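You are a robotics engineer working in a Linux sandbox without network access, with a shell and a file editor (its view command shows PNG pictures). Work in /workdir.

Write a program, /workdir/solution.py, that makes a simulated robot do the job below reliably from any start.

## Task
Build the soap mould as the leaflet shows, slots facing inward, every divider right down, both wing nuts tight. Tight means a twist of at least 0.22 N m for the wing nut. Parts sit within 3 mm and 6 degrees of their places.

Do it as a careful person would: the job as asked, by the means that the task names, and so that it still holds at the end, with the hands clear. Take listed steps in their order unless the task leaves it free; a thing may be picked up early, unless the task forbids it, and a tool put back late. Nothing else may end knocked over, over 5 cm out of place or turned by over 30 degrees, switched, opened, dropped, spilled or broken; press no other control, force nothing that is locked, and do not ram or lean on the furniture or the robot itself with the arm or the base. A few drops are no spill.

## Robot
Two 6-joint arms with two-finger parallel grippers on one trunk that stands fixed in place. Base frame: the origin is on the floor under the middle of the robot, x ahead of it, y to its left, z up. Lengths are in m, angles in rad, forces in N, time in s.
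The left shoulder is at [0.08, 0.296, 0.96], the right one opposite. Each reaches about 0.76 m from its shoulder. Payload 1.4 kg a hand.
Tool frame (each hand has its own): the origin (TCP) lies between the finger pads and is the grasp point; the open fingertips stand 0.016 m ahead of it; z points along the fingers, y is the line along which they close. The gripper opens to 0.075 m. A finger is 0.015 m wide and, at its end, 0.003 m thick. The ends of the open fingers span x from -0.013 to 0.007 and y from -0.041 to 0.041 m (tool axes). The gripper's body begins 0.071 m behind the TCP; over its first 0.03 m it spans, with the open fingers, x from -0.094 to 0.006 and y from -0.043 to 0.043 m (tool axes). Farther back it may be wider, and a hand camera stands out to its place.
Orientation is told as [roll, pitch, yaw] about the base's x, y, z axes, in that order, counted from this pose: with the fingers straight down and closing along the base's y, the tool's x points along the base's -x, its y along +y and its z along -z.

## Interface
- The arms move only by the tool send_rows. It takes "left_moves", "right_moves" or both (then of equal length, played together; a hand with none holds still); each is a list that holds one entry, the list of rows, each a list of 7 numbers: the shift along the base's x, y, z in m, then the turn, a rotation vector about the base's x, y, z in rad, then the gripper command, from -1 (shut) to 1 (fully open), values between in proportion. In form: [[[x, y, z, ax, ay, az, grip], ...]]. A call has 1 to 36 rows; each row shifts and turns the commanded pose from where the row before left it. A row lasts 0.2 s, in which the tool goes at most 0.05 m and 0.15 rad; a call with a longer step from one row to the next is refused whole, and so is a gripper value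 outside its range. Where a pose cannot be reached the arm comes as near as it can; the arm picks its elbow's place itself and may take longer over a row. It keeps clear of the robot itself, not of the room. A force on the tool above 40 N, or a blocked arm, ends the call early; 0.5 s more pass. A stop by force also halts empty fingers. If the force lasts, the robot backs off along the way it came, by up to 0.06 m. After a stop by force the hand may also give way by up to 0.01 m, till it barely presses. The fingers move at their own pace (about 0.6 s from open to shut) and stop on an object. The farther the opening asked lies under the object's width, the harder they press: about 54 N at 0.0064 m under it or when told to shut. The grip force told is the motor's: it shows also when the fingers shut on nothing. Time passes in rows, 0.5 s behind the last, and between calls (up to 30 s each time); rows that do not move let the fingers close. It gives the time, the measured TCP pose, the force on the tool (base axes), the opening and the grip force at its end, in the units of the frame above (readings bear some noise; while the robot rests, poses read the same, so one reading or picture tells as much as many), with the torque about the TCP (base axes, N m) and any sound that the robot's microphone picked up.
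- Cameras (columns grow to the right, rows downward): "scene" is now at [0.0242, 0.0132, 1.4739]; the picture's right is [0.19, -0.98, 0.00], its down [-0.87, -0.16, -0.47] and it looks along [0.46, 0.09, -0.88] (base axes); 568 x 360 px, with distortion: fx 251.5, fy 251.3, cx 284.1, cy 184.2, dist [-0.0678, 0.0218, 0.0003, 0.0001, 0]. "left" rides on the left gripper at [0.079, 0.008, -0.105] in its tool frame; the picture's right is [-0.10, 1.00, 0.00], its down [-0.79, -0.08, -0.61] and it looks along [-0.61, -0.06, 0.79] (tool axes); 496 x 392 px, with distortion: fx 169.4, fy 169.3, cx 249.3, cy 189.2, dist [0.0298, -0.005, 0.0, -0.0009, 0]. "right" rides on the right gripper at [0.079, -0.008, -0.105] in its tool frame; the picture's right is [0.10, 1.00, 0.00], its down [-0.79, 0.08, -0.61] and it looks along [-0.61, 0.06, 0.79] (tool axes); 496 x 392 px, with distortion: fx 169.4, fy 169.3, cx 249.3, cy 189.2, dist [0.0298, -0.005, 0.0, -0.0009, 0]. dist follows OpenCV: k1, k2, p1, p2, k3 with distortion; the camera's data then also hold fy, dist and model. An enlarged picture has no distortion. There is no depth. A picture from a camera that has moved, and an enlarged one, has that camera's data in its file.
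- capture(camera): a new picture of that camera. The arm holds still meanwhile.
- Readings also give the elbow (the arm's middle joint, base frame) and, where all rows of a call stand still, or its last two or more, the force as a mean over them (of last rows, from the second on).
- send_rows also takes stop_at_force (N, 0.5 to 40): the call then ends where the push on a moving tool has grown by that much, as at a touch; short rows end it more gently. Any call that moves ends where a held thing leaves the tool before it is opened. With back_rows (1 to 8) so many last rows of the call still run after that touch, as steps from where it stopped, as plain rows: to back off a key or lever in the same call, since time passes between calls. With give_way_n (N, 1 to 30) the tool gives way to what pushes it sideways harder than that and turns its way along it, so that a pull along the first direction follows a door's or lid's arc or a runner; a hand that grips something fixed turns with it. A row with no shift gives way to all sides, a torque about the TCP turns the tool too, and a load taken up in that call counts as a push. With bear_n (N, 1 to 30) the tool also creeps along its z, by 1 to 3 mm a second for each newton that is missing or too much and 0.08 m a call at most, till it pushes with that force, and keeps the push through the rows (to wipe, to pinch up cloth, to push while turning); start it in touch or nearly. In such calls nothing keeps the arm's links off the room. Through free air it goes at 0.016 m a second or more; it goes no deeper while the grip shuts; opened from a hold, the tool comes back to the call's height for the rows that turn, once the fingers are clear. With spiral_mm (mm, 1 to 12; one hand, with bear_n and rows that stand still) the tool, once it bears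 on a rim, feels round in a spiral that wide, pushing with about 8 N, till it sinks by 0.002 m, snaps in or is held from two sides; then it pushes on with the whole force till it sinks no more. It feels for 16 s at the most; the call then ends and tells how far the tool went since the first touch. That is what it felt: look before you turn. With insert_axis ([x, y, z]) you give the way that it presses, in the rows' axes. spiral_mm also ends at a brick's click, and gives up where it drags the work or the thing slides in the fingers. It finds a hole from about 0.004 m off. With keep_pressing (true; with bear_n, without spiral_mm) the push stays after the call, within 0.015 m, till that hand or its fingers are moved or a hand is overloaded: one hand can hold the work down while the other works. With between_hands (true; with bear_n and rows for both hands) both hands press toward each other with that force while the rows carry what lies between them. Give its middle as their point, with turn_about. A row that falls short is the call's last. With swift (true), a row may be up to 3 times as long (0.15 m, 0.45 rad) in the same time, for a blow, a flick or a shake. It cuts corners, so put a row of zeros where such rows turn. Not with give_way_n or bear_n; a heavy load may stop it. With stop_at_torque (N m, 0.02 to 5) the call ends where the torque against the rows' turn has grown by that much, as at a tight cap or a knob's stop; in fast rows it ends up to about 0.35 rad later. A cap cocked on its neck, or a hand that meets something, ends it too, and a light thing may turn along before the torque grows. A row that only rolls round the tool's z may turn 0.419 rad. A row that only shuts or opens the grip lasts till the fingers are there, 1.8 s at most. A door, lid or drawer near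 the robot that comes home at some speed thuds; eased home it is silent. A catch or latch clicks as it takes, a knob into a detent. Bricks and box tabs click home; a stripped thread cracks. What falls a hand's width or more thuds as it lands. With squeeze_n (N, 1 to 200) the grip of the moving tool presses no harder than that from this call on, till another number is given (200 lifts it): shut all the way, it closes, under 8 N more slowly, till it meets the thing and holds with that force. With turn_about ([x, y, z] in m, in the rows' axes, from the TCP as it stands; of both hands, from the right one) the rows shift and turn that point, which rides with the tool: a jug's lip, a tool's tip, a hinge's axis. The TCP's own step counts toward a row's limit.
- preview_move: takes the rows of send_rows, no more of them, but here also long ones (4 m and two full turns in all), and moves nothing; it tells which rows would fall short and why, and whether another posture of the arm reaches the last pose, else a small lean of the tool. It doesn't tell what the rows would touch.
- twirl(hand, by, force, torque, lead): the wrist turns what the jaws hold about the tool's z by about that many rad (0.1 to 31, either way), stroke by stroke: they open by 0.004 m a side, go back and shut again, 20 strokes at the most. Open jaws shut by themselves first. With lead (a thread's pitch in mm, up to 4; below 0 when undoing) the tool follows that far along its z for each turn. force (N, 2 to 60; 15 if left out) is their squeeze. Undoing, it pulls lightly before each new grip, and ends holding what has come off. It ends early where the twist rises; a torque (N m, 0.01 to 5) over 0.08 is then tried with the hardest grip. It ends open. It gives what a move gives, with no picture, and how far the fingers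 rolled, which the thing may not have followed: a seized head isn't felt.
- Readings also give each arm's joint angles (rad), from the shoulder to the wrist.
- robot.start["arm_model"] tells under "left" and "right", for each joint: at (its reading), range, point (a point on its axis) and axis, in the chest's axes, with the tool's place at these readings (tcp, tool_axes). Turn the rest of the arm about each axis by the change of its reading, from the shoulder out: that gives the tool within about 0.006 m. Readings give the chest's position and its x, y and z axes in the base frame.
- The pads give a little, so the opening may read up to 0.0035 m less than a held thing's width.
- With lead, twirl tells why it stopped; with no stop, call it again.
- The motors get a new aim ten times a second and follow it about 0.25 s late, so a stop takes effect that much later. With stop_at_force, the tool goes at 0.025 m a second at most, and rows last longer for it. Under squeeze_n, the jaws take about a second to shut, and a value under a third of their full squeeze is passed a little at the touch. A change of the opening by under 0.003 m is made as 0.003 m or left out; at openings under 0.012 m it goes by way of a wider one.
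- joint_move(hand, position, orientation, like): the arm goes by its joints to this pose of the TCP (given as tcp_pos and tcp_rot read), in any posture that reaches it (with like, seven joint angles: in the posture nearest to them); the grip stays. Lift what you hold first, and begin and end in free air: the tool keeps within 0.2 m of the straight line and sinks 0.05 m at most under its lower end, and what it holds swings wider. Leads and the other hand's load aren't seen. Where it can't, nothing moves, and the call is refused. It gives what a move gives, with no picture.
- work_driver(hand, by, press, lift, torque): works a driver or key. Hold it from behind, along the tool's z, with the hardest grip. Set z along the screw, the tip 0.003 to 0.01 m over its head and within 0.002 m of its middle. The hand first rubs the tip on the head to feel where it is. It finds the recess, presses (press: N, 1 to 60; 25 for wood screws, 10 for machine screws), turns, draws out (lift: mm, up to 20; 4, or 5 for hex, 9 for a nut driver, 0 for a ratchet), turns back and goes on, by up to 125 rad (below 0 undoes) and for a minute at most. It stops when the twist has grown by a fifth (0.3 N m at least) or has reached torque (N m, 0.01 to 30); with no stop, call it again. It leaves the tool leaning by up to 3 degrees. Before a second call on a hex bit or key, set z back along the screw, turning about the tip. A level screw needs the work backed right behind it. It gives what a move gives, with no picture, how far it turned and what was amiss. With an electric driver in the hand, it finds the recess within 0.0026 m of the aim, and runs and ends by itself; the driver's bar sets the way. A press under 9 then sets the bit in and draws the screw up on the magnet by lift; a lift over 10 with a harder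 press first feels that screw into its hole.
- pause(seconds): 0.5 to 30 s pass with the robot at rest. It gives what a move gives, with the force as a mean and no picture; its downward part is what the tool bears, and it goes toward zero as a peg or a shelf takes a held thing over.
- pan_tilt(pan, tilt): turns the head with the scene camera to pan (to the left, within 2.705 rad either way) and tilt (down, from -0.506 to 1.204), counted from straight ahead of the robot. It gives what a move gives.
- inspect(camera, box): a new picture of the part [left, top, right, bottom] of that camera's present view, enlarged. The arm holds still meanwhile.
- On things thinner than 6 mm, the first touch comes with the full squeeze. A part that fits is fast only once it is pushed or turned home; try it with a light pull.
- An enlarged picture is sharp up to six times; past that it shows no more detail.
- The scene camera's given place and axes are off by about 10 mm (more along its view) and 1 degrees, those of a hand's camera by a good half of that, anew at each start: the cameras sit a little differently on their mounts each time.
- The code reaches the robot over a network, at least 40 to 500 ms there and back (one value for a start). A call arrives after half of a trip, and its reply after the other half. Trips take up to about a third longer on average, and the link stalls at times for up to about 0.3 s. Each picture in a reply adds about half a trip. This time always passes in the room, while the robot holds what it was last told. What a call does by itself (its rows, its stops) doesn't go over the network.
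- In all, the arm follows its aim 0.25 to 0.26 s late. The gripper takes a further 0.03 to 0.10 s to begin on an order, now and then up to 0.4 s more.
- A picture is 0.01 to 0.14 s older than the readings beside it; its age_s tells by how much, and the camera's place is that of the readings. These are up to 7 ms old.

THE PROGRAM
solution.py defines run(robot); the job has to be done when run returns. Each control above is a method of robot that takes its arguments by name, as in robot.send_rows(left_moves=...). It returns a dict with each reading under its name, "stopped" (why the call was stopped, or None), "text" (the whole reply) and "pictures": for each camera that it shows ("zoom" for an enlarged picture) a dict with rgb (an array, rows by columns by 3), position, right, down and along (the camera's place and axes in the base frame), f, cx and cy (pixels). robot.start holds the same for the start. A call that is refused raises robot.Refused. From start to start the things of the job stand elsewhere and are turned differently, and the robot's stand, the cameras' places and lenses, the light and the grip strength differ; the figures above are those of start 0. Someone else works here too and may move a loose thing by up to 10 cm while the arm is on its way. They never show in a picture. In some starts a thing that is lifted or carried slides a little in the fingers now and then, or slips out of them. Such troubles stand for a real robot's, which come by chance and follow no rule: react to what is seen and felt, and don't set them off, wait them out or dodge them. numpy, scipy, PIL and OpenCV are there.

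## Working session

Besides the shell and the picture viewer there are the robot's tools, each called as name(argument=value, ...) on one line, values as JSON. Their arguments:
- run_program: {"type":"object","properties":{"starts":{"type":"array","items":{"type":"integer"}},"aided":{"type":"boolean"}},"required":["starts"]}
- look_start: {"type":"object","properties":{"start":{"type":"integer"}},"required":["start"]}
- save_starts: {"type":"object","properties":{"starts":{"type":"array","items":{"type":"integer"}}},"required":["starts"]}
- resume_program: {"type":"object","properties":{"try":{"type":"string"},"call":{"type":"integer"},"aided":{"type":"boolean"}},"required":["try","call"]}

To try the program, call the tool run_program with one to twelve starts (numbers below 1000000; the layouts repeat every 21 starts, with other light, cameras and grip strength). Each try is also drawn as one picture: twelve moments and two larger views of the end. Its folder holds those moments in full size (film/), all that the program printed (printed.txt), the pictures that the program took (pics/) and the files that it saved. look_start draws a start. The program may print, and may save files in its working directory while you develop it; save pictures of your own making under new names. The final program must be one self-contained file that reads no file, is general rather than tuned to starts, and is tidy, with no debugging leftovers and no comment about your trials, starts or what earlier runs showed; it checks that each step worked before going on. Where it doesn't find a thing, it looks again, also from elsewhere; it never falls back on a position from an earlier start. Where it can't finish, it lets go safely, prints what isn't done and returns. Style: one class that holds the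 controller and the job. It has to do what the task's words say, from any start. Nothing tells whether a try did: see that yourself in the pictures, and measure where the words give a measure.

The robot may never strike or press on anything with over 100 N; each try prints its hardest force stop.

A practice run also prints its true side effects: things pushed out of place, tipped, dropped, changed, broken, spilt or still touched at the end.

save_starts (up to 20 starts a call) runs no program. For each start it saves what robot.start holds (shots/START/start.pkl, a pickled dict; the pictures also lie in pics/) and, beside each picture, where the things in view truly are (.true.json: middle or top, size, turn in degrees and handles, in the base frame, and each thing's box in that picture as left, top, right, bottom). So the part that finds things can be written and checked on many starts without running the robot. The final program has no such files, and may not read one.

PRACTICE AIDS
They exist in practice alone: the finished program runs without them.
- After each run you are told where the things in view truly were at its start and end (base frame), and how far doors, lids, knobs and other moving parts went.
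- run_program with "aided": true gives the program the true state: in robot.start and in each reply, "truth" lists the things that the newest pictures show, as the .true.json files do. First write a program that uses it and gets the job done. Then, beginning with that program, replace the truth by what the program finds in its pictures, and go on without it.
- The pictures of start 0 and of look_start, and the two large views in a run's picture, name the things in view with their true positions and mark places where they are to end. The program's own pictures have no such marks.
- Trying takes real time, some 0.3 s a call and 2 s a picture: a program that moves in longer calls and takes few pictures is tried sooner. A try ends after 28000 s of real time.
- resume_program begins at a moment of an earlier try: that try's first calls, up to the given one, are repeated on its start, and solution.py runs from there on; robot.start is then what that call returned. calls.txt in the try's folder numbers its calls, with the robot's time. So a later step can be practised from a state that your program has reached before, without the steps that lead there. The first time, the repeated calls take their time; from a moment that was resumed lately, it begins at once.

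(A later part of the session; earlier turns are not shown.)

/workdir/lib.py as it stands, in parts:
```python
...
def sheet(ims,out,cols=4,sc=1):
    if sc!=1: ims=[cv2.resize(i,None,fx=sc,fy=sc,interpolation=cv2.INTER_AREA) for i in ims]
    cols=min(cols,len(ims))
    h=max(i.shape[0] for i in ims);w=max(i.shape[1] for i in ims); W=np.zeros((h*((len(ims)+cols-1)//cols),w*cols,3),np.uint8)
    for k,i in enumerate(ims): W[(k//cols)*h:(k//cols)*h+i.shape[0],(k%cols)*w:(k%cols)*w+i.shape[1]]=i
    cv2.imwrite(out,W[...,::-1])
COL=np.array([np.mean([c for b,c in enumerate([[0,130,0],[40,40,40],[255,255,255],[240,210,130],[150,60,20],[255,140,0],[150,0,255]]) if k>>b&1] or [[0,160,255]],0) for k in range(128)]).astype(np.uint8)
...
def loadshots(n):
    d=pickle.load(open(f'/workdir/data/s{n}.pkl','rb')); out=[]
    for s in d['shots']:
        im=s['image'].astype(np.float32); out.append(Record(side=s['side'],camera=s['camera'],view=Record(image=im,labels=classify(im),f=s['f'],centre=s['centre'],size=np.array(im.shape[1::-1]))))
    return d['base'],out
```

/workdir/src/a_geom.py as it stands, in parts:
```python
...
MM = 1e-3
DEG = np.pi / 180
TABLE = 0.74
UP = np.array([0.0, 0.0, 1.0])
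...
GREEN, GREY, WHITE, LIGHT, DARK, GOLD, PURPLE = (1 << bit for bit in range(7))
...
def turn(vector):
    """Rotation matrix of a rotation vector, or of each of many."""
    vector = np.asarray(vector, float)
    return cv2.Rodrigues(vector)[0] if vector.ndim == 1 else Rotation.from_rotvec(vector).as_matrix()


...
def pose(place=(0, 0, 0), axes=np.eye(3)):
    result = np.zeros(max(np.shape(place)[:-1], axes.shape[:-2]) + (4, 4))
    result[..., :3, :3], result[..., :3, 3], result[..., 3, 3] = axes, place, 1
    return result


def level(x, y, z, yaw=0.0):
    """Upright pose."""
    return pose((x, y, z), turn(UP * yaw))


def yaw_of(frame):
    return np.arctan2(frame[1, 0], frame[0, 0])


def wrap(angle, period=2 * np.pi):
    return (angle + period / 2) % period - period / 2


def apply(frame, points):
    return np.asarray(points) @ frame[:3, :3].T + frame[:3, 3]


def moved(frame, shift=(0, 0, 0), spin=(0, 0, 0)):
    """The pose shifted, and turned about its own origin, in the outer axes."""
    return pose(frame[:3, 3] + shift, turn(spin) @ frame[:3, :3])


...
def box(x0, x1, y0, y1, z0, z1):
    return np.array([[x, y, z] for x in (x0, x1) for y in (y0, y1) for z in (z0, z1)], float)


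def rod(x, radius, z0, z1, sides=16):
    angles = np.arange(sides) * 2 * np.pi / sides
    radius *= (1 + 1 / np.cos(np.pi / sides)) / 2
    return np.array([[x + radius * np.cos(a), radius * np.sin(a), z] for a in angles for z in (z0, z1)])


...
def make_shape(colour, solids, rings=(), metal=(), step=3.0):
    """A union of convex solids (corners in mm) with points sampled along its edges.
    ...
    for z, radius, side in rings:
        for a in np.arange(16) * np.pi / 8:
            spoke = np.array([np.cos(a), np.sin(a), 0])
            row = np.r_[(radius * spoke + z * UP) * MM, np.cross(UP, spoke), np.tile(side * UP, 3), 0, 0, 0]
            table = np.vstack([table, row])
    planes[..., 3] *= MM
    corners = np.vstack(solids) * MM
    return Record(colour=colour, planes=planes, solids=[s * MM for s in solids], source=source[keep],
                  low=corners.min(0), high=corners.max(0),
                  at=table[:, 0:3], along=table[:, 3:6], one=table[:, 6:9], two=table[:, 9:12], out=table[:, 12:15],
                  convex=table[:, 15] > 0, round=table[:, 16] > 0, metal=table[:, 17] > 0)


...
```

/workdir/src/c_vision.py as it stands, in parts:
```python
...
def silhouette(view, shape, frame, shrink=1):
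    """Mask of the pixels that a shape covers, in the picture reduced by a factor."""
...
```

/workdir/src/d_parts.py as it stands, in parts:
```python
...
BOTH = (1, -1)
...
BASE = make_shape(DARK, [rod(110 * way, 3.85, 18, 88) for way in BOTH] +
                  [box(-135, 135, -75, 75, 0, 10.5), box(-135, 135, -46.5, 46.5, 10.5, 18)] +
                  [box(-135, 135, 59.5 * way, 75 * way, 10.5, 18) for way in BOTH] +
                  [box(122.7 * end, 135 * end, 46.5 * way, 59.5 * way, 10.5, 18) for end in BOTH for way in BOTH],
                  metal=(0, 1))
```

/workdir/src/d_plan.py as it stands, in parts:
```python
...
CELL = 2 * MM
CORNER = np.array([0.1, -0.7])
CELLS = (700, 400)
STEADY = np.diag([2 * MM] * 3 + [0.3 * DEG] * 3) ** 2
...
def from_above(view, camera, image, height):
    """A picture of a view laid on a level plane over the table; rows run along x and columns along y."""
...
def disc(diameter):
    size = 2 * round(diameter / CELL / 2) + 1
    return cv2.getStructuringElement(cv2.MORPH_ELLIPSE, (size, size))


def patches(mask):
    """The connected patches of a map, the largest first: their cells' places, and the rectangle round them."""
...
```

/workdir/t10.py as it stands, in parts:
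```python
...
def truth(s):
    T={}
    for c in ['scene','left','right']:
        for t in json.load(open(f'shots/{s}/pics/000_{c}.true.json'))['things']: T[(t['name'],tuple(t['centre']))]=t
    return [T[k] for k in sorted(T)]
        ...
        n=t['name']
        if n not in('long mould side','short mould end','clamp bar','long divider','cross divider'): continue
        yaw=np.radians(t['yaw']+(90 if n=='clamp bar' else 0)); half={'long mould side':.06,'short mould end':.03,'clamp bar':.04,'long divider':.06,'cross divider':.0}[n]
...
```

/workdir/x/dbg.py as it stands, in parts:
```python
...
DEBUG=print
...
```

View /workdir/v/m.png

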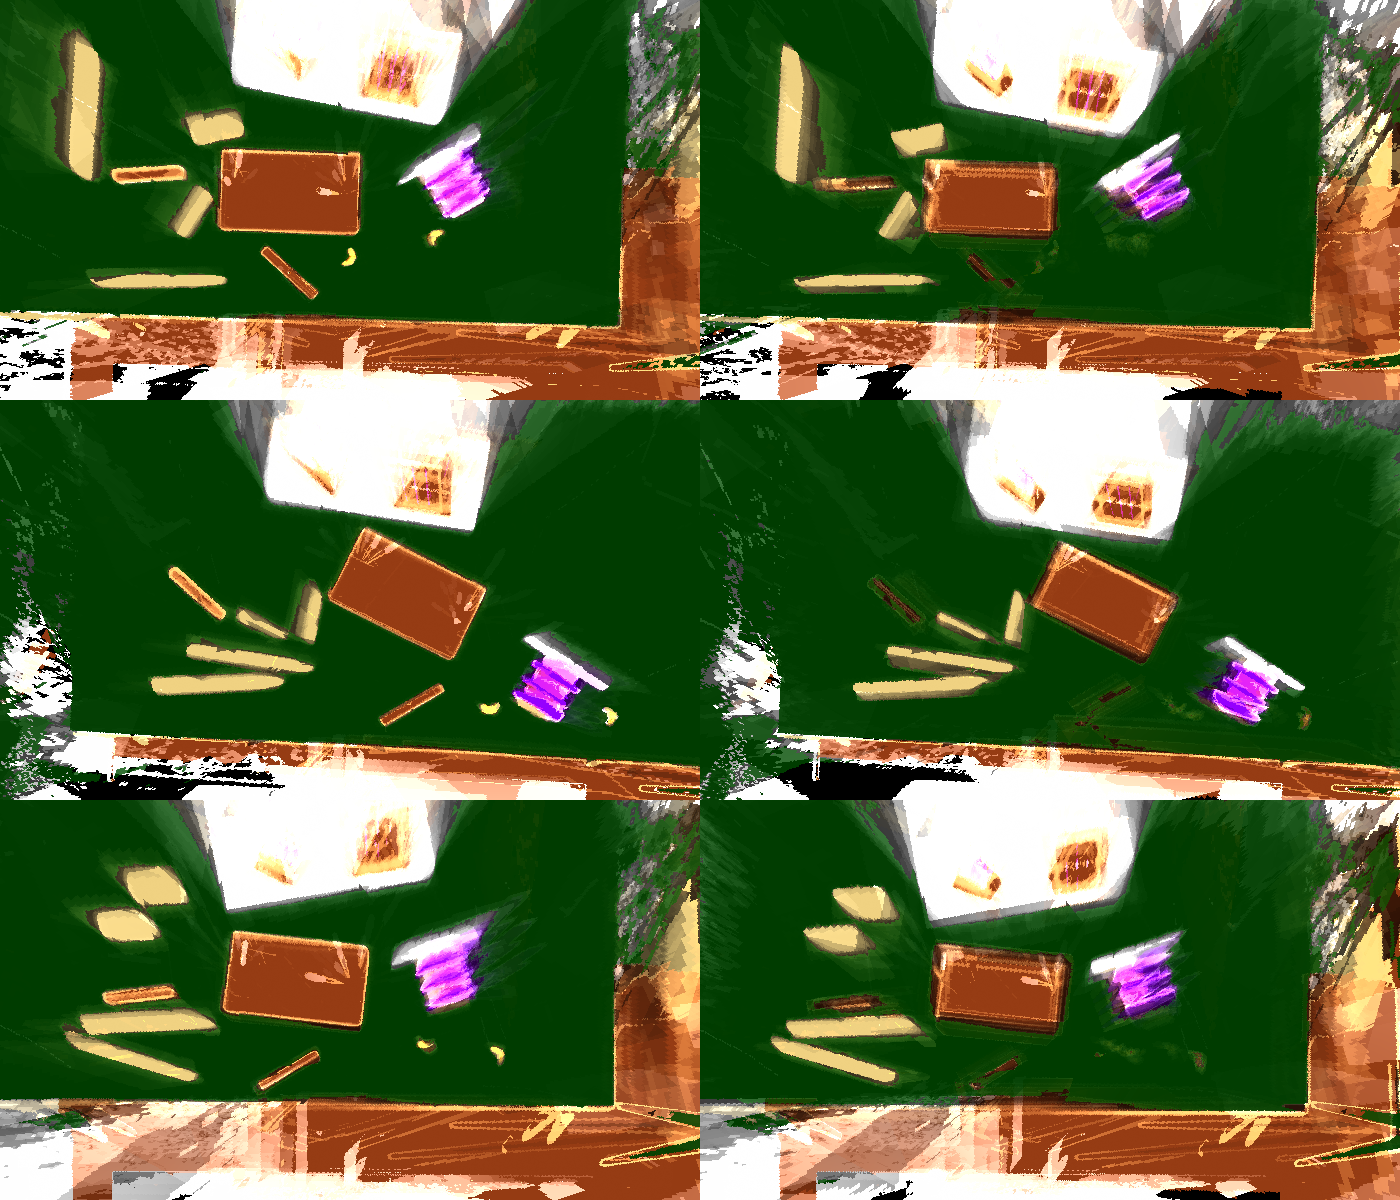

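```bash
cd /workdir && export OMP_NUM_THREADS=1 OPENBLAS_NUM_THREADS=1 && cat >> src/d_parts.py <<'E'

SIDE = make_shape(LIGHT, [box(-122, 122, -6, 2, 0, 48), box(-122, 122, 2, 6, 0, 8)] +
                  [box(a * way, b * way, 2, 6, 8, 48) for a, b in ((2.5, 44.5), (49.5, 86), (97, 122)) for way in BOTH])
END = make_shape(LIGHT, [box(-50, 50, -5, 1, 0, 40)] + [box(2.5 * way, 50 * way, 1, 5, 0, 40) for way in BOTH])
SPINE = make_shape(WHITE, [box(-90, 90, -2, 2, 0, 18)] +
                   [box(a * way, b * way, -2, 2, 18, 36) for a, b in ((2.5, 42), (47, 90)) for way in BOTH])
CROSS = make_shape(PURPLE, [box(-50, 50, -2, 2, 18, 40), box(-15, 15, -2, 2, 40, 54)] +
                   [box(2.5 * way, 50 * way, -2, 2, 0, 18) for way in BOTH], step=2.0)
BAR = make_shape(DARK, [box(-68, 68, -9, 9, 6, 16)] + [box(60 * way, 68 * way, -9, 9, 0, 6) for way in BOTH],
                 rings=[(16, 4.6, 1), (6, 4.6, -1)], step=2.0)
WING = ((7, 1.5), (12, 4), (19, 13), (18.5, 19), (13, 19.5), (6, 9))
NUT = make_shape(GOLD, [rod(0, 7.5, 0, 10)] + [np.array([[x * way, y, z] for x, z in WING for y in (-1.5, 1.5)])
                                               for way in BOTH], rings=[(10, 4, 1), (0, 4, -1)], step=1.2)
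BLOCK = make_shape(LIGHT, [box(-35, 35, -61, 61, 0, 6)] +
                   [box(-35, 35, max(y - 14.5, -61), min(y + 14.5, 61), 6, 14) for y in (-68, -34, 0, 34, 68)])
BASE.name, SIDE.name, END.name, SPINE.name = "base", "long side", "short end", "long divider"
CROSS.name, BAR.name, NUT.name, BLOCK.name = "cross divider", "clamp bar", "wing nut", "divider block"


def resting(shape, quarter):
    """The pose of a shape that lies on the origin, rolled by so many quarter turns about its length."""
    frame = pose(axes=turn([quarter * np.pi / 2, 0, 0]))
    corners = apply(frame, [shape.low, shape.high])
    return moved(frame, (*-corners.mean(0)[:2], -corners[:, 2].min()))


for kind, quarters in ((BASE, [0]), (BLOCK, [0]), (SIDE, [0, 1, 3]), (END, [0, 1, 3]), (SPINE, [1]), (CROSS, [1]),
                       (BAR, [0, 1, 2]), (NUT, [0, 1])):
    kind.rests = [resting(kind, quarter) for quarter in quarters]
E
cat >> src/d_plan.py <<'E'


def cells_of(points):
    """Row and column in the map of each point."""
    return tuple(((points[..., :2] - CORNER) / CELL).round().astype(int).clip(0, np.array(CELLS[::-1]) - 1).T)


def footprint(shape, frame, margin=0.0):
    """The map's cells that lie under a shape, or within a margin of it."""
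    mask = np.zeros(CELLS[::-1], np.uint8)
    rows, columns = cells_of(apply(frame, np.vstack(shape.solids)))
    cv2.fillConvexPoly(mask, cv2.convexHull(np.c_[columns, rows].astype(np.int32)), 1)
    return cv2.dilate(mask, disc(2 * margin)) > 0


def carve(shots):
    """For each colour, how sure it is that a place over the table has it: a stack of maps, one for each LAYER."""
    colours = (GREEN, WHITE, LIGHT, DARK, GOLD, PURPLE)
    votes = np.zeros((len(colours), LAYERS, *CELLS[::-1]), np.float32)
    for view, camera in shots:
        masks = {colour: view.labels & colour for colour in colours}
        masks[GREEN] = cv2.erode(masks[GREEN], np.ones((3, 3)))
        masks[LIGHT] = cv2.morphologyEx(masks[LIGHT], cv2.MORPH_OPEN, np.ones((3, 3)))
        masks[GOLD] = cv2.dilate(masks[GOLD], np.ones((3, 3)))
        labels = sum(masks.values())
        away = np.indices(CELLS[::-1]).T * CELL + CORNER - camera[:2, 3]
        weight = ((np.square(away).sum(2).T + (camera[2, 3] - TABLE) ** 2) ** -2).astype(np.float32, order="C")
        for layer in range(LAYERS):
            laid = from_above(view, camera, labels, layer * LAYER)
            for count, colour in zip(votes[:, layer], colours):
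                cv2.accumulate(weight, count, laid & colour)
    seen = votes.sum(0) + 1e-6
    shares = {colour: count / (0.7 * count + 0.3 * seen + 3 * votes[0]) for colour, count in zip(colours, votes)}
    return shares | {GREEN: votes[0] / seen}


def search(shares, members, allowed):
    """The place on the table where a group of (shape, pose) fills the carved colours best, and its score."""
    probes = []
    for shape, frame in members:
        chosen = np.flatnonzero(shape.convex & ~shape.round & ~shape.metal)
        chosen = chosen[np.linspace(0, len(chosen) - 1, 60 // len(members) + 10).astype(int)]
        for reach, worth in ((-1.5 * MM, 1), (7 * MM, -1)):
            probes.append((shares[shape.colour], apply(frame, shape.at[chosen] + reach * shape.out[chosen]),
                           worth / len(chosen) / len(members)))

    def scores(cells, yaw):
        total = 0
        for share, points, worth in probes:
            offsets = (points @ turn(UP * yaw).T / (CELL, CELL, LAYER)).round().astype(int)
            index = offsets[:, 2].clip(0, LAYERS - 1) * share[0].size + offsets[:, 0] * CELLS[0] + offsets[:, 1]
            total += worth * share.take(np.add.outer(cells @ (CELLS[0], 1), index), mode="clip").sum(1)
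        return total

    def best(cells, yaws):
        table = np.array([scores(cells, yaw) for yaw in yaws])
        row, column = np.unravel_index(table.argmax(), table.shape)
        return table.max(), cells[column], yaws[row]

    cells = 2 * np.argwhere(allowed[::2, ::2])
    if not len(cells):
        return 0, np.eye(4)
    _, cell, yaw = best(cells, np.arange(90) * 4 * DEG)
    score, cell, yaw = best(cell + np.argwhere(np.ones((7, 7))) - 3, yaw + np.arange(-6, 7) * DEG)
    return score, level(*(cell * CELL + CORNER), TABLE, yaw)
E
sed -i 's/^CELLS = (700, 400)/CELLS = (700, 380)\nLAYER, LAYERS = 4 * MM, 18/' src/d_plan.py
cat > t13.py <<'E'
from lib import *
from t10 import truth
import time,sys
ims=[]
NAME={'long mould side':SIDE,'short mould end':END,'clamp bar':BAR,'wing nut':NUT,'divider block':BLOCK,'mould base':BASE}
for n in map(int,sys.argv[1:]):
    base,shots=loadshots(n); t=time.time(); sh=carve([(s.view,s.camera) for s in shots]); t1=time.time()-t
    green=cv2.morphologyEx((sh[GREEN][0]>0.6).astype(np.uint8),cv2.MORPH_OPEN,disc(.02))
    P=next(patches(green)); top=np.zeros_like(green); r,c=cells_of(P.points); cv2.fillConvexPoly(top,cv2.convexHull(np.c_[c,r].astype(np.int32)),1)
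    white=cv2.morphologyEx((sh[WHITE][0]*top>0.5).astype(np.uint8),cv2.MORPH_OPEN,disc(.03)); P=next(patches(white)); leaf=np.zeros_like(green); r,c=cells_of(P.points); cv2.fillConvexPoly(leaf,cv2.convexHull(np.c_[c,r].astype(np.int32)),1)
    allowed=(cv2.erode(top,disc(.01))>0)&(leaf==0)
    img=np.zeros(CELLS[::-1]+(3,)); 
    for c in sh: img+=sh[c][2][...,None]*COL[c]*0.7
    img[~allowed]*=0.4; img=img.clip(0,255).astype(np.uint8)
    rack=[(BLOCK,np.eye(4)),(SPINE,level(0,.051,.006))]+[(CROSS,level(0,y,.006)) for y in(.017,-.017,-.051)]
    out=''
    for S,cnt in((BASE,1),(BLOCK,1),(SIDE,3),(BAR,3),(END,3),(NUT,3)):
        for i in range(cnt):
            R=[]
            for k,rest in enumerate(S.rests):
                mem=rack if S is BLOCK else [(S,rest)]; s_,f_=mem[-1]; z=apply(f_,(s_.low+s_.high)/2)[2] if S is not BASE else 0.008
                R.append((*search(sh,mem,allowed&(sh[s_.colour][round(z/LAYER)]>0.4)),k,mem))
            sc,T,k,mem=max(R,key=lambda r:r[0])
            if sc<=0: continue
            for s_,f_ in mem:
                fp=footprint(s_,T@f_); cs,_=cv2.findContours(fp.astype(np.uint8),0,1); cv2.drawContours(img,cs,-1,(0,255,255) if i<2 else (255,0,0),1); allowed&=~footprint(s_,T@f_,.008)
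            tr=min([t for t in truth(n) if NAME.get(t['name']) is S] or [dict(centre=[0,0],yaw=0)],key=lambda t:norm(T[:2,3]-t['centre'][:2]))
            out+=f" {S.name.split()[-1]} {[round(float(r[0]),2) for r in R]} d{norm(T[:2,3]-tr['centre'][:2])*1e3:.0f} a{wrap(yaw_of(T)/DEG-tr['yaw']-90*(S is BAR),180):.0f};"
    print(n,round(t1,1),round(time.time()-t,1),out); ims.append(img[::-1,::-1])
sheet(ims,'v/m.png',2,1)
E
python3 t13.py 0 1 9 10 13 16
```

```text
0 0.8 1.8  base [0.4] d10 a-2; block [0.3] d19 a-2; side [0.55, 0.28, 0.28] d9 a-1; side [0.34, 0.28, 0.28] d21 a-1; side [0.32, 0.28, 0.28] d128 a-3; bar [0.68, 0.62, 0.74] d7 a-1; bar [0.41, 0.44, 0.44] d16 a-2; bar [0.23, 0.28, 0.22] d247 a39; end [0.52, 0.45, 0.43] d15 a-1; end [0.46, 0.45, 0.43] d12 a-3; end [0.26, 0.45, 0.43] d22 a1; nut [0.34, 0.54] d7 a-4; nut [0.28, 0.31] d14 a2; nut [0.06, 0.03] d402 a73;
1 0.6 1.4  base [0.38] d25 a-3; block [0.3] d29 a-3; side [0.43, 0.21, 0.22] d18 a-2; side [0.4, 0.21, 0.22] d17 a-2; side [0.2, 0.21, 0.23] d11 a-2; bar [0.54, 0.5, 0.69] d26 a-2; bar [0.43, 0.5, 0.55] d13 a-3; bar [0.29, 0.25, 0.27] d321 a-79; end [0.46, 0.33, 0.33] d21 a-2; end [0.44, 0.32, 0.33] d17 a-2; end [0.27, 0.32, 0.33] d19 a-3; nut [0.34, 0.42] d18 a-17; nut [0.34, 0.35] d36 a-24;
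9 0.6 1.8  base [0.36] d10 a-2; block [0.21] d16 a2; side [0.46, 0.28, 0.23] d13 a1; side [0.35, 0.28, 0.23] d16 a0; side [0.19, 0.28, 0.23] d4 a-1; bar [0.33, 0.42, 0.48] d10 a-0; bar [0.31, 0.37, 0.42] d12 a-1; bar [0.31, 0.3, 0.31] d514 a-31; end [0.34, 0.41, 0.37] d194 a-1; end [0.34, 0.36, 0.38] d194 a-5; end [0.34, 0.31, 0.31] d17 a-1; nut [0.29, 0.38] d20 a7; nut [0.23, 0.27] d17 a16;
10 0.6 1.7  base [0.39] d4 a0; block [0.21] d731 a83; side [0.34, 0.26, 0.27] d5 a0; side [0.37, 0.26, 0.27] d1 a0; side [0.17, 0.26, 0.27] d16 a1; bar [0.56, 0.52, 0.51] d2 a2; bar [0.41, 0.43, 0.45] d9 a-1; bar [0.24, 0.23, 0.14] d408 a-48; end [0.52, 0.3, 0.33] d1 a-1; end [0.45, 0.3, 0.28] d6 a0; end [0.22, 0.3, 0.28] d14 a0; nut [0.39, 0.47] d4 a0; nut [0.39, 0.42] d2 a0;
13 0.6 1.7  base [0.45] d16 a-1; block [0.33] d16 a2; side [0.42, 0.25, 0.26] d12 a0; side [0.4, 0.25, 0.26] d9 a2; side [0.22, 0.25, 0.26] d28 a1; bar [0.61, 0.58, 0.73] d19 a0; bar [0.39, 0.44, 0.41] d12 a-2; bar [0.27, 0.24, 0.25] d526 a7; end [0.51, 0.38, 0.36] d10 a3; end [0.48, 0.38, 0.38] d6 a-2; end [0.31, 0.38, 0.38] d25 a0; nut [0.34, 0.44] d15 a4; nut [0.34, 0.43] d15 a8; nut [0.05, 0.03] d334 a59;
16 0.6 1.7  base [0.38] d8 a2; block [0.24] d21 a0; side [0.41, 0.24, 0.25] d13 a2; side [0.37, 0.24, 0.25] d12 a2; side [0.2, 0.24, 0.25] d13 a2; bar [0.6, 0.58, 0.7] d8 a1; bar [0.43, 0.4, 0.43] d10 a3; bar [0.34, 0.21, 0.24] d12 a-2; end [0.5, 0.34, 0.36] d12 a1; end [0.46, 0.34, 0.36] d15 a8; end [0.24, 0.34, 0.36] d19 a3; nut [0.24, 0.29] d10 a-23; nut [0.22, 0.28] d3 a6; nut [0.16, 0.09] d390 a-26;
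```

View /workdir/v/m.png

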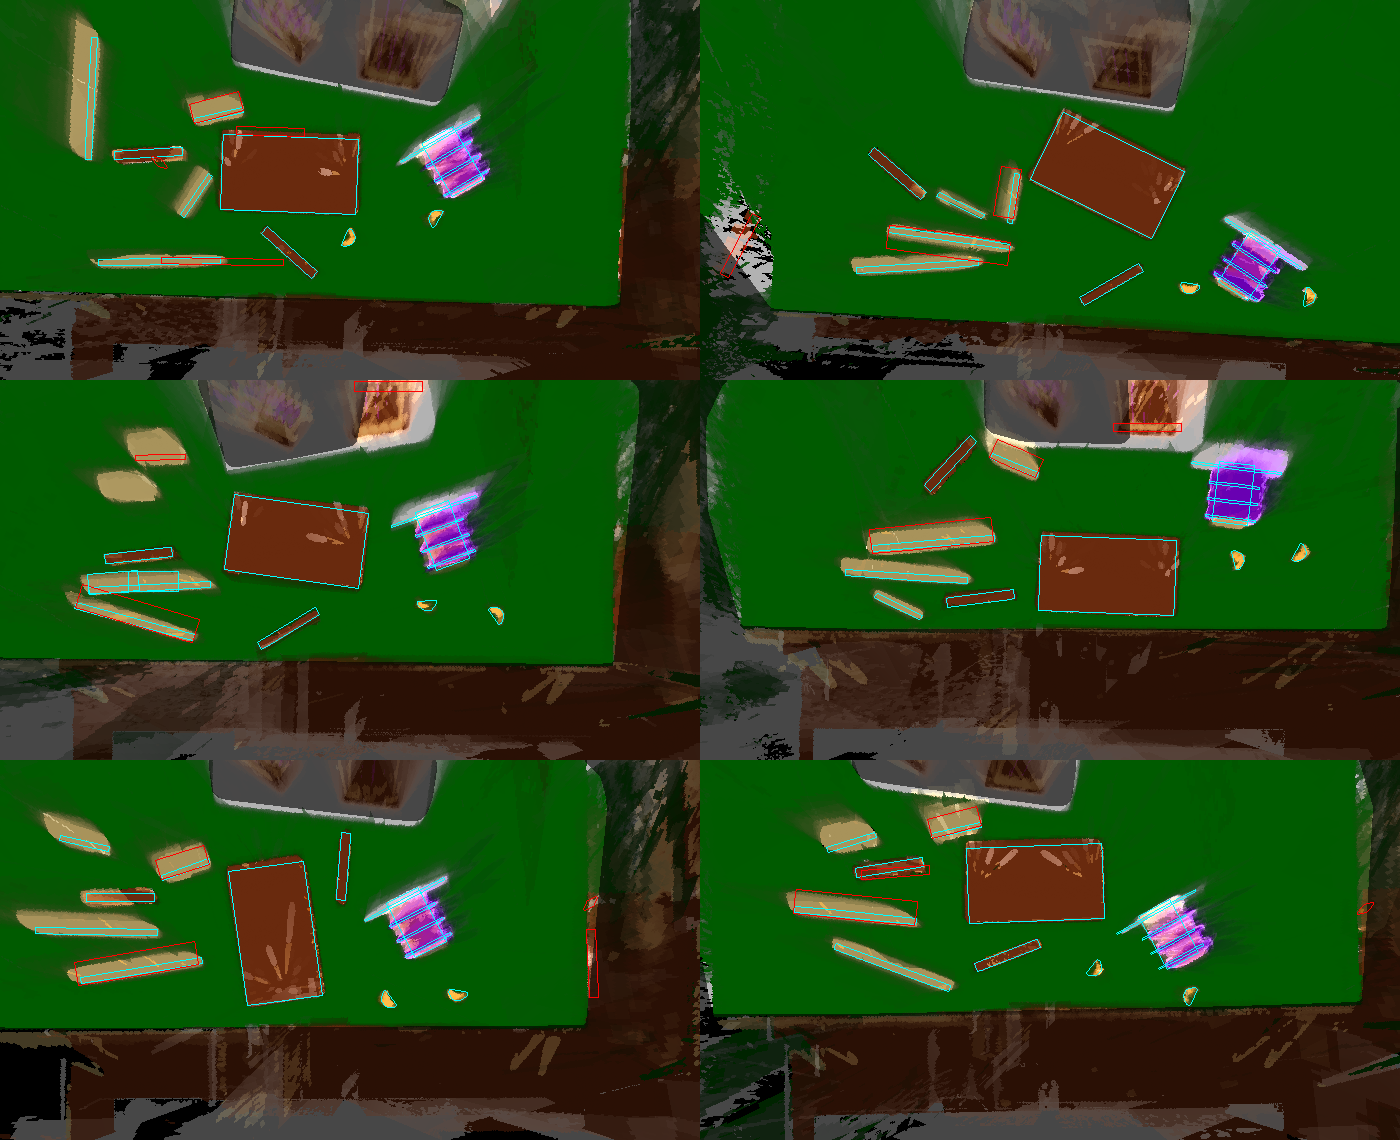

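```bash
cd /workdir && export OMP_NUM_THREADS=1 OPENBLAS_NUM_THREADS=1 && python3 - <<'E'
s=open('src/d_parts.py').read()
s=s.replace('BASE.name, SIDE','''LEAFLET = make_shape(WHITE, [np.array([[x, y, z] for x in (-210, 210) for y, z in ((-97, 0), (97, 0), (0, 270), (50, 270))])],
                     step=10.0)
BASE.name, SIDE''')
s=s.replace("(BAR, [0, 1, 2]), (NUT, [0, 1])","(BAR, [0, 1, 2]), (NUT, [1, 0])")
s+='''RACK = [(BLOCK, np.eye(4)), (SPINE, level(0, 0.051, 0.006))] + [(CROSS, level(0, y, 0.006)) for y in (0.017, -0.017, -0.051)]
'''
open('src/d_parts.py','w').write(s)
s=open('src/a_geom.py').read()
s=s.replace("low=corners.min(0), high=corners.max(0),","corners=corners, low=corners.min(0), high=corners.max(0), middle=(corners.min(0) + corners.max(0)) / 2,")
open('src/a_geom.py','w').write(s)
s=open('src/d_plan.py').read()
s=s.replace("CELLS = (700, 380)","CELLS = (700, 420)")
s=s.replace('''def footprint(shape, frame, margin=0.0):
    """The map's cells that lie under a shape, or within a margin of it."""
    mask = np.zeros(CELLS[::-1], np.uint8)
    rows, columns = cells_of(apply(frame, np.vstack(shape.solids)))
''','''def footprint(points, margin=0.0):
    """The map's cells that lie under the hull of some points, or within a margin of it."""
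    mask = np.zeros(CELLS[::-1], np.uint8)
    rows, columns = cells_of(points)
''')
s=s.replace('''def carve(shots):
    """For each colour, how sure it is that a place over the table has it: a stack of maps, one for each LAYER."""''','''def carve(shots, known):
    """For each colour, how sure it is that a place over the table has it: a stack of maps, one for each LAYER.

    shots are (view, camera) pairs; what they show of the known things is left out.
    """''')
s=s.replace('''        labels = sum(masks.values())
''','''        labels = sum(masks.values())
        for thing in known:
            hidden = cv2.dilate(silhouette(view, thing.shape, inv(camera) @ thing.pose), np.ones((5, 5)))
            labels[hidden > 0] &= ~np.uint8(thing.shape.colour)
''')
s=s.replace("~shape.round & ~shape.metal)","~shape.round & ~shape.metal & (shape.at[:, 2] < 0.06))")
s=s.replace('''def search(shares, members, allowed):''','''def search(shares, members, allowed, yaws=np.arange(90) * 4 * DEG):''').replace("best(cells, np.arange(90) * 4 * DEG)","best(cells, yaws)")
s=s.replace("def best(cells, yaws):","def best(cells, angles):").replace("for yaw in yaws])","for yaw in angles])").replace("cells[column], yaws[row]","cells[column], angles[row]")
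s+='''

def map_table(shots):
    """The cells of the table top, and the leaflet's pose."""
    shares = carve(shots, [])
    green = cv2.morphologyEx((shares[GREEN][0] > 0.6).astype(np.uint8), cv2.MORPH_OPEN, disc(0.02))
    top = footprint(next(patches(green)).points)
    behind = (shares[GREEN][0] < 0.3) & (CORNER[0] + CELL * np.arange(CELLS[1]) > 0.65)[:, None]
    behind[::4] = behind[:, ::4] = False
    return top, search(shares, [(LEAFLET, np.eye(4))], top & behind, np.arange(-120, -59, 4) * DEG)[1]


def locate(shots, allowed, known, wanted):
    """Gives each wanted group of parts its likeliest place on the table, and other guesses there.

    A group is a list of parts that keep their places to each other. Returns the groups that were not found.
    """
    known, missing, last = list(known), [], None
    for group in wanted:
        first = group[0]
        if first.shape is not last:
            shares, last = carve(shots, known), first.shape
        free = allowed & ~np.any([footprint(apply(k.pose, k.shape.corners), 4 * MM) for k in known], 0)
        layouts = [[(part.shape, rest @ inv(first.pose) @ part.pose) for part in group] for rest in first.shape.rests]

        def guess(members, cells):
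            shape, frame = members[-1]
            layer = 2 if first.shape is BASE else round(apply(frame, shape.middle)[2] / LAYER)
            score, place = search(shares, members, cells & (shares[shape.colour][layer] > 0.35))
            return score + 0.1 * (members is layouts[0]), place @ members[0][1]

        score, place = max((guess(members, free) for members in layouts), key=lambda entry: entry[0])
        if score < 0.22:
            missing.append(group)
            continue
        near = free & footprint(apply(place, first.shape.middle)[None], 0.04)
        others = [guess(members, near) for members in layouts] if len(group) == 1 else [(score, place)]
        change = place @ inv(first.pose)
        for part in group:
            part.pose = change @ part.pose
        first.guesses = [frame for value, frame in others if value > 0.12]
        DEBUG('located', first.shape.name, np.array([v for v, _ in others]), place[:3, 3] * 1e3, round(yaw_of(place) / DEG))
        known += group
    return missing
'''
open('src/d_plan.py','w').write(s)
E
cat > t13.py <<'E'
from lib import *
import lib
from t10 import truth
import time,sys
ims=[]
NAME={'long mould side':SIDE,'short mould end':END,'clamp bar':BAR,'wing nut':NUT,'divider block':BLOCK,'mould base':BASE}
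for n in map(int,sys.argv[1:]):
    base,shots=loadshots(n); t=time.time(); sh=[(s.view,s.camera) for s in shots]
    top,leaf=map_table(sh); O=[]; lib.DEBUG=lambda *a:O.append(a[2])
    P=lambda S,T=np.eye(4):Record(shape=S,pose=T)
    known=[P(LEAFLET,leaf),P(BASE,base)]
    wanted=[[P(*m) for m in RACK]]+[[P(S)] for S in (SIDE,SIDE,BAR,BAR,END,END,NUT,NUT)]
    miss=locate(sh,cv2.erode(top.astype(np.uint8),disc(.016))>0,known,wanted)
    img=np.zeros(CELLS[::-1]+(3,),np.uint8); img[top]=(0,70,0); out=''
    for p in known+sum(wanted,[]): img[footprint(apply(p.pose,p.shape.corners))]=COL[p.shape.colour]
    for g,o in zip(wanted,O):
        S,T=g[0].shape,g[0].pose
        tr=min([t for t in truth(n) if NAME.get(t['name']) is S] or [dict(centre=[0,0],yaw=0)],key=lambda t:norm(T[:2,3]-t['centre'][:2]))
        out+=f" {S.name.split()[-1]} {o} d{norm(apply(T,S.middle)[:2]-tr['centre'][:2])*1e3:.0f} a{wrap(yaw_of(T)/DEG-tr['yaw']-90*(S is BAR),180):.0f};"
    print(n,round(time.time()-t,1),len(miss),leaf[:2,3],round(yaw_of(leaf)/DEG),out); ims.append(img[::-1,::-1])
sheet(ims,'v/m.png',4,0.5)
E
python3 t13.py 0 1 9 10 13 16 17
```

```text
0 7.1 0 [0.79  0.002] -101  block [0.403] d19 a-2; side [0.653 0.243 0.293] d9 a-1; side [0.622 0.299 0.308] d525 a-88; bar [0.779 0.618 0.738] d7 a-2; bar [0.528 0.344 0.4  ] d594 a-6; end [0.629 0.451 0.43 ] d15 a-1; end [0.572 0.393 0.385] d12 a-3; nut [0.638 0.343] d7 a-4; nut [0.412 0.278] d14 a2;
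1 6.5 0 [ 0.772 -0.054] -99  block [0.398] d29 a-3; side [0.53  0.213 0.235] d18 a-2; side [0.497 0.207 0.224] d17 a-2; bar [0.635 0.515 0.693] d26 a-2; bar [0.532 0.499 0.547] d13 a-3; end [0.56  0.329 0.333] d21 a-2; end [0.547 0.204 0.216] d17 a-2; nut [0.516 0.317] d18 a-17; nut [0.447 0.339] d36 a-24;
9 6.8 0 [0.816 0.054] -81  block [0.308] d16 a2; side [0.558 0.278 0.239] d13 a1; side [0.518 0.241 0.215] d502 a-3; bar [0.431 0.415 0.479] d10 a-0; bar [0.428 0.371 0.418] d11 a-3; end [0.469 0.217 0.196] d409 a-1; end [0.442 0.276 0.256] d17 a-1; nut [0.52  0.321] d599 a50; nut [0.483 0.29 ] d20 a7;
10 6.8 0 [ 0.832 -0.102] -92  block [0.325] d731 a83; side [0.441 0.26  0.266] d5 a0; side [0.473 0.213 0.215] d1 a0; bar [0.657 0.518 0.51 ] d2 a2; bar [0.519 0.458 0.456] d10 a-3; end [0.636 0.319 0.333] d1 a-1; end [0.542 0.286 0.253] d5 a2; nut [0.567 0.311] d4 a0; nut [0.516 0.394] d2 a0;
13 6.6 0 [0.858 0.05 ] -97  block [0.426] d16 a2; side [0.52  0.245 0.259] d12 a0; side [0.504 0.235 0.259] d9 a2; bar [0.709 0.582 0.732] d19 a0; bar [0.552 0.498 0.458] d8 a-3; end [0.611 0.376 0.365] d10 a3; end [0.577 0.313 0.346] d6 a-2; nut [0.356 0.644] d478 a29; nut [0.54  0.316] d15 a4;
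16 6.5 0 [0.896 0.158] -88  block [0.339] d21 a0; side [0.508 0.232 0.227] d13 a2; side [0.466 0.239 0.245] d12 a2; bar [0.699 0.577 0.699] d8 a1; bar [0.526 0.397 0.433] d13 a4; end [0.61 0.34 0.35] d12 a1; end [0.555 0.337 0.322] d15 a8; nut [0.386 0.465] d566 a57; nut [0.388 0.237] d10 a-23;
17 7.2 0 [ 0.786 -0.14 ] -89  block [0.346] d5 a-2; side [0.616 0.272 0.283] d719 a5; side [0.474 0.202 0.205] d3 a1; bar [0.663 0.512 0.668] d2 a0; bar [0.327 0.531 0.226] d570 a9; end [0.834 0.225 0.202] d7 a-2; end [0.553 0.28  0.282] d160 a61; nut [0.503 0.351] d5 a-9; nut [0.467 0.293] d4 a-2;
```

View /workdir/v/m.png

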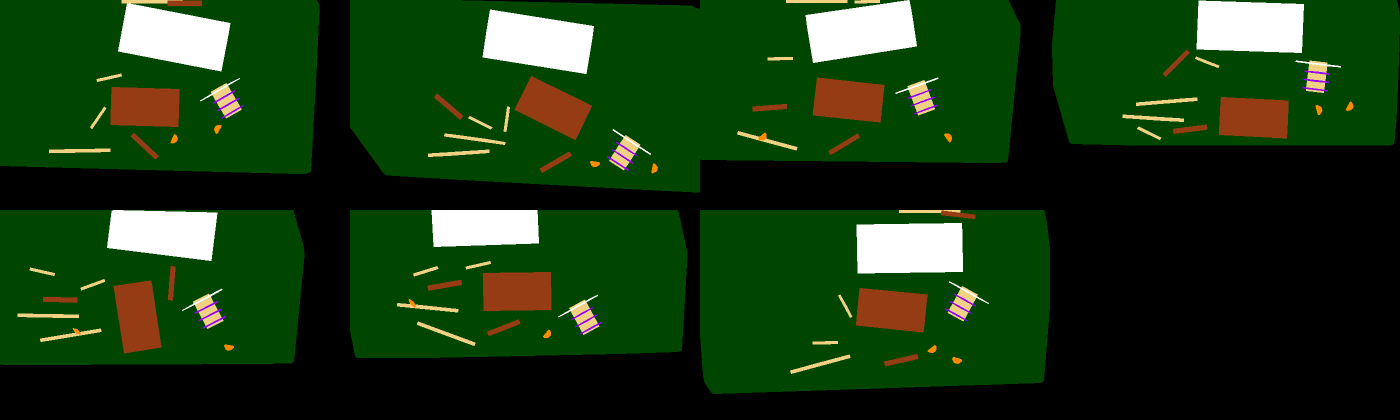

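```bash
cd /workdir && ls && wc -l src/*.py
```

```text
__pycache__
build.py
data
dev.py
fit0.py
kin.py
lib.py
models.py
mont.py
pics
runs
shots
solution.py
src
start0
t1.py
t10.py
t11.py
t12.py
t13.py
t2.py
t3.py
t4.py
t5.py
t6.py
t7.py
t8.py
t9.py
v
vis.py
x
  161 src/a_geom.py
   67 src/b_arm.py
  173 src/c_vision.py
   56 src/d_parts.py
  163 src/d_plan.py
  210 src/e_core.py
  830 total
```

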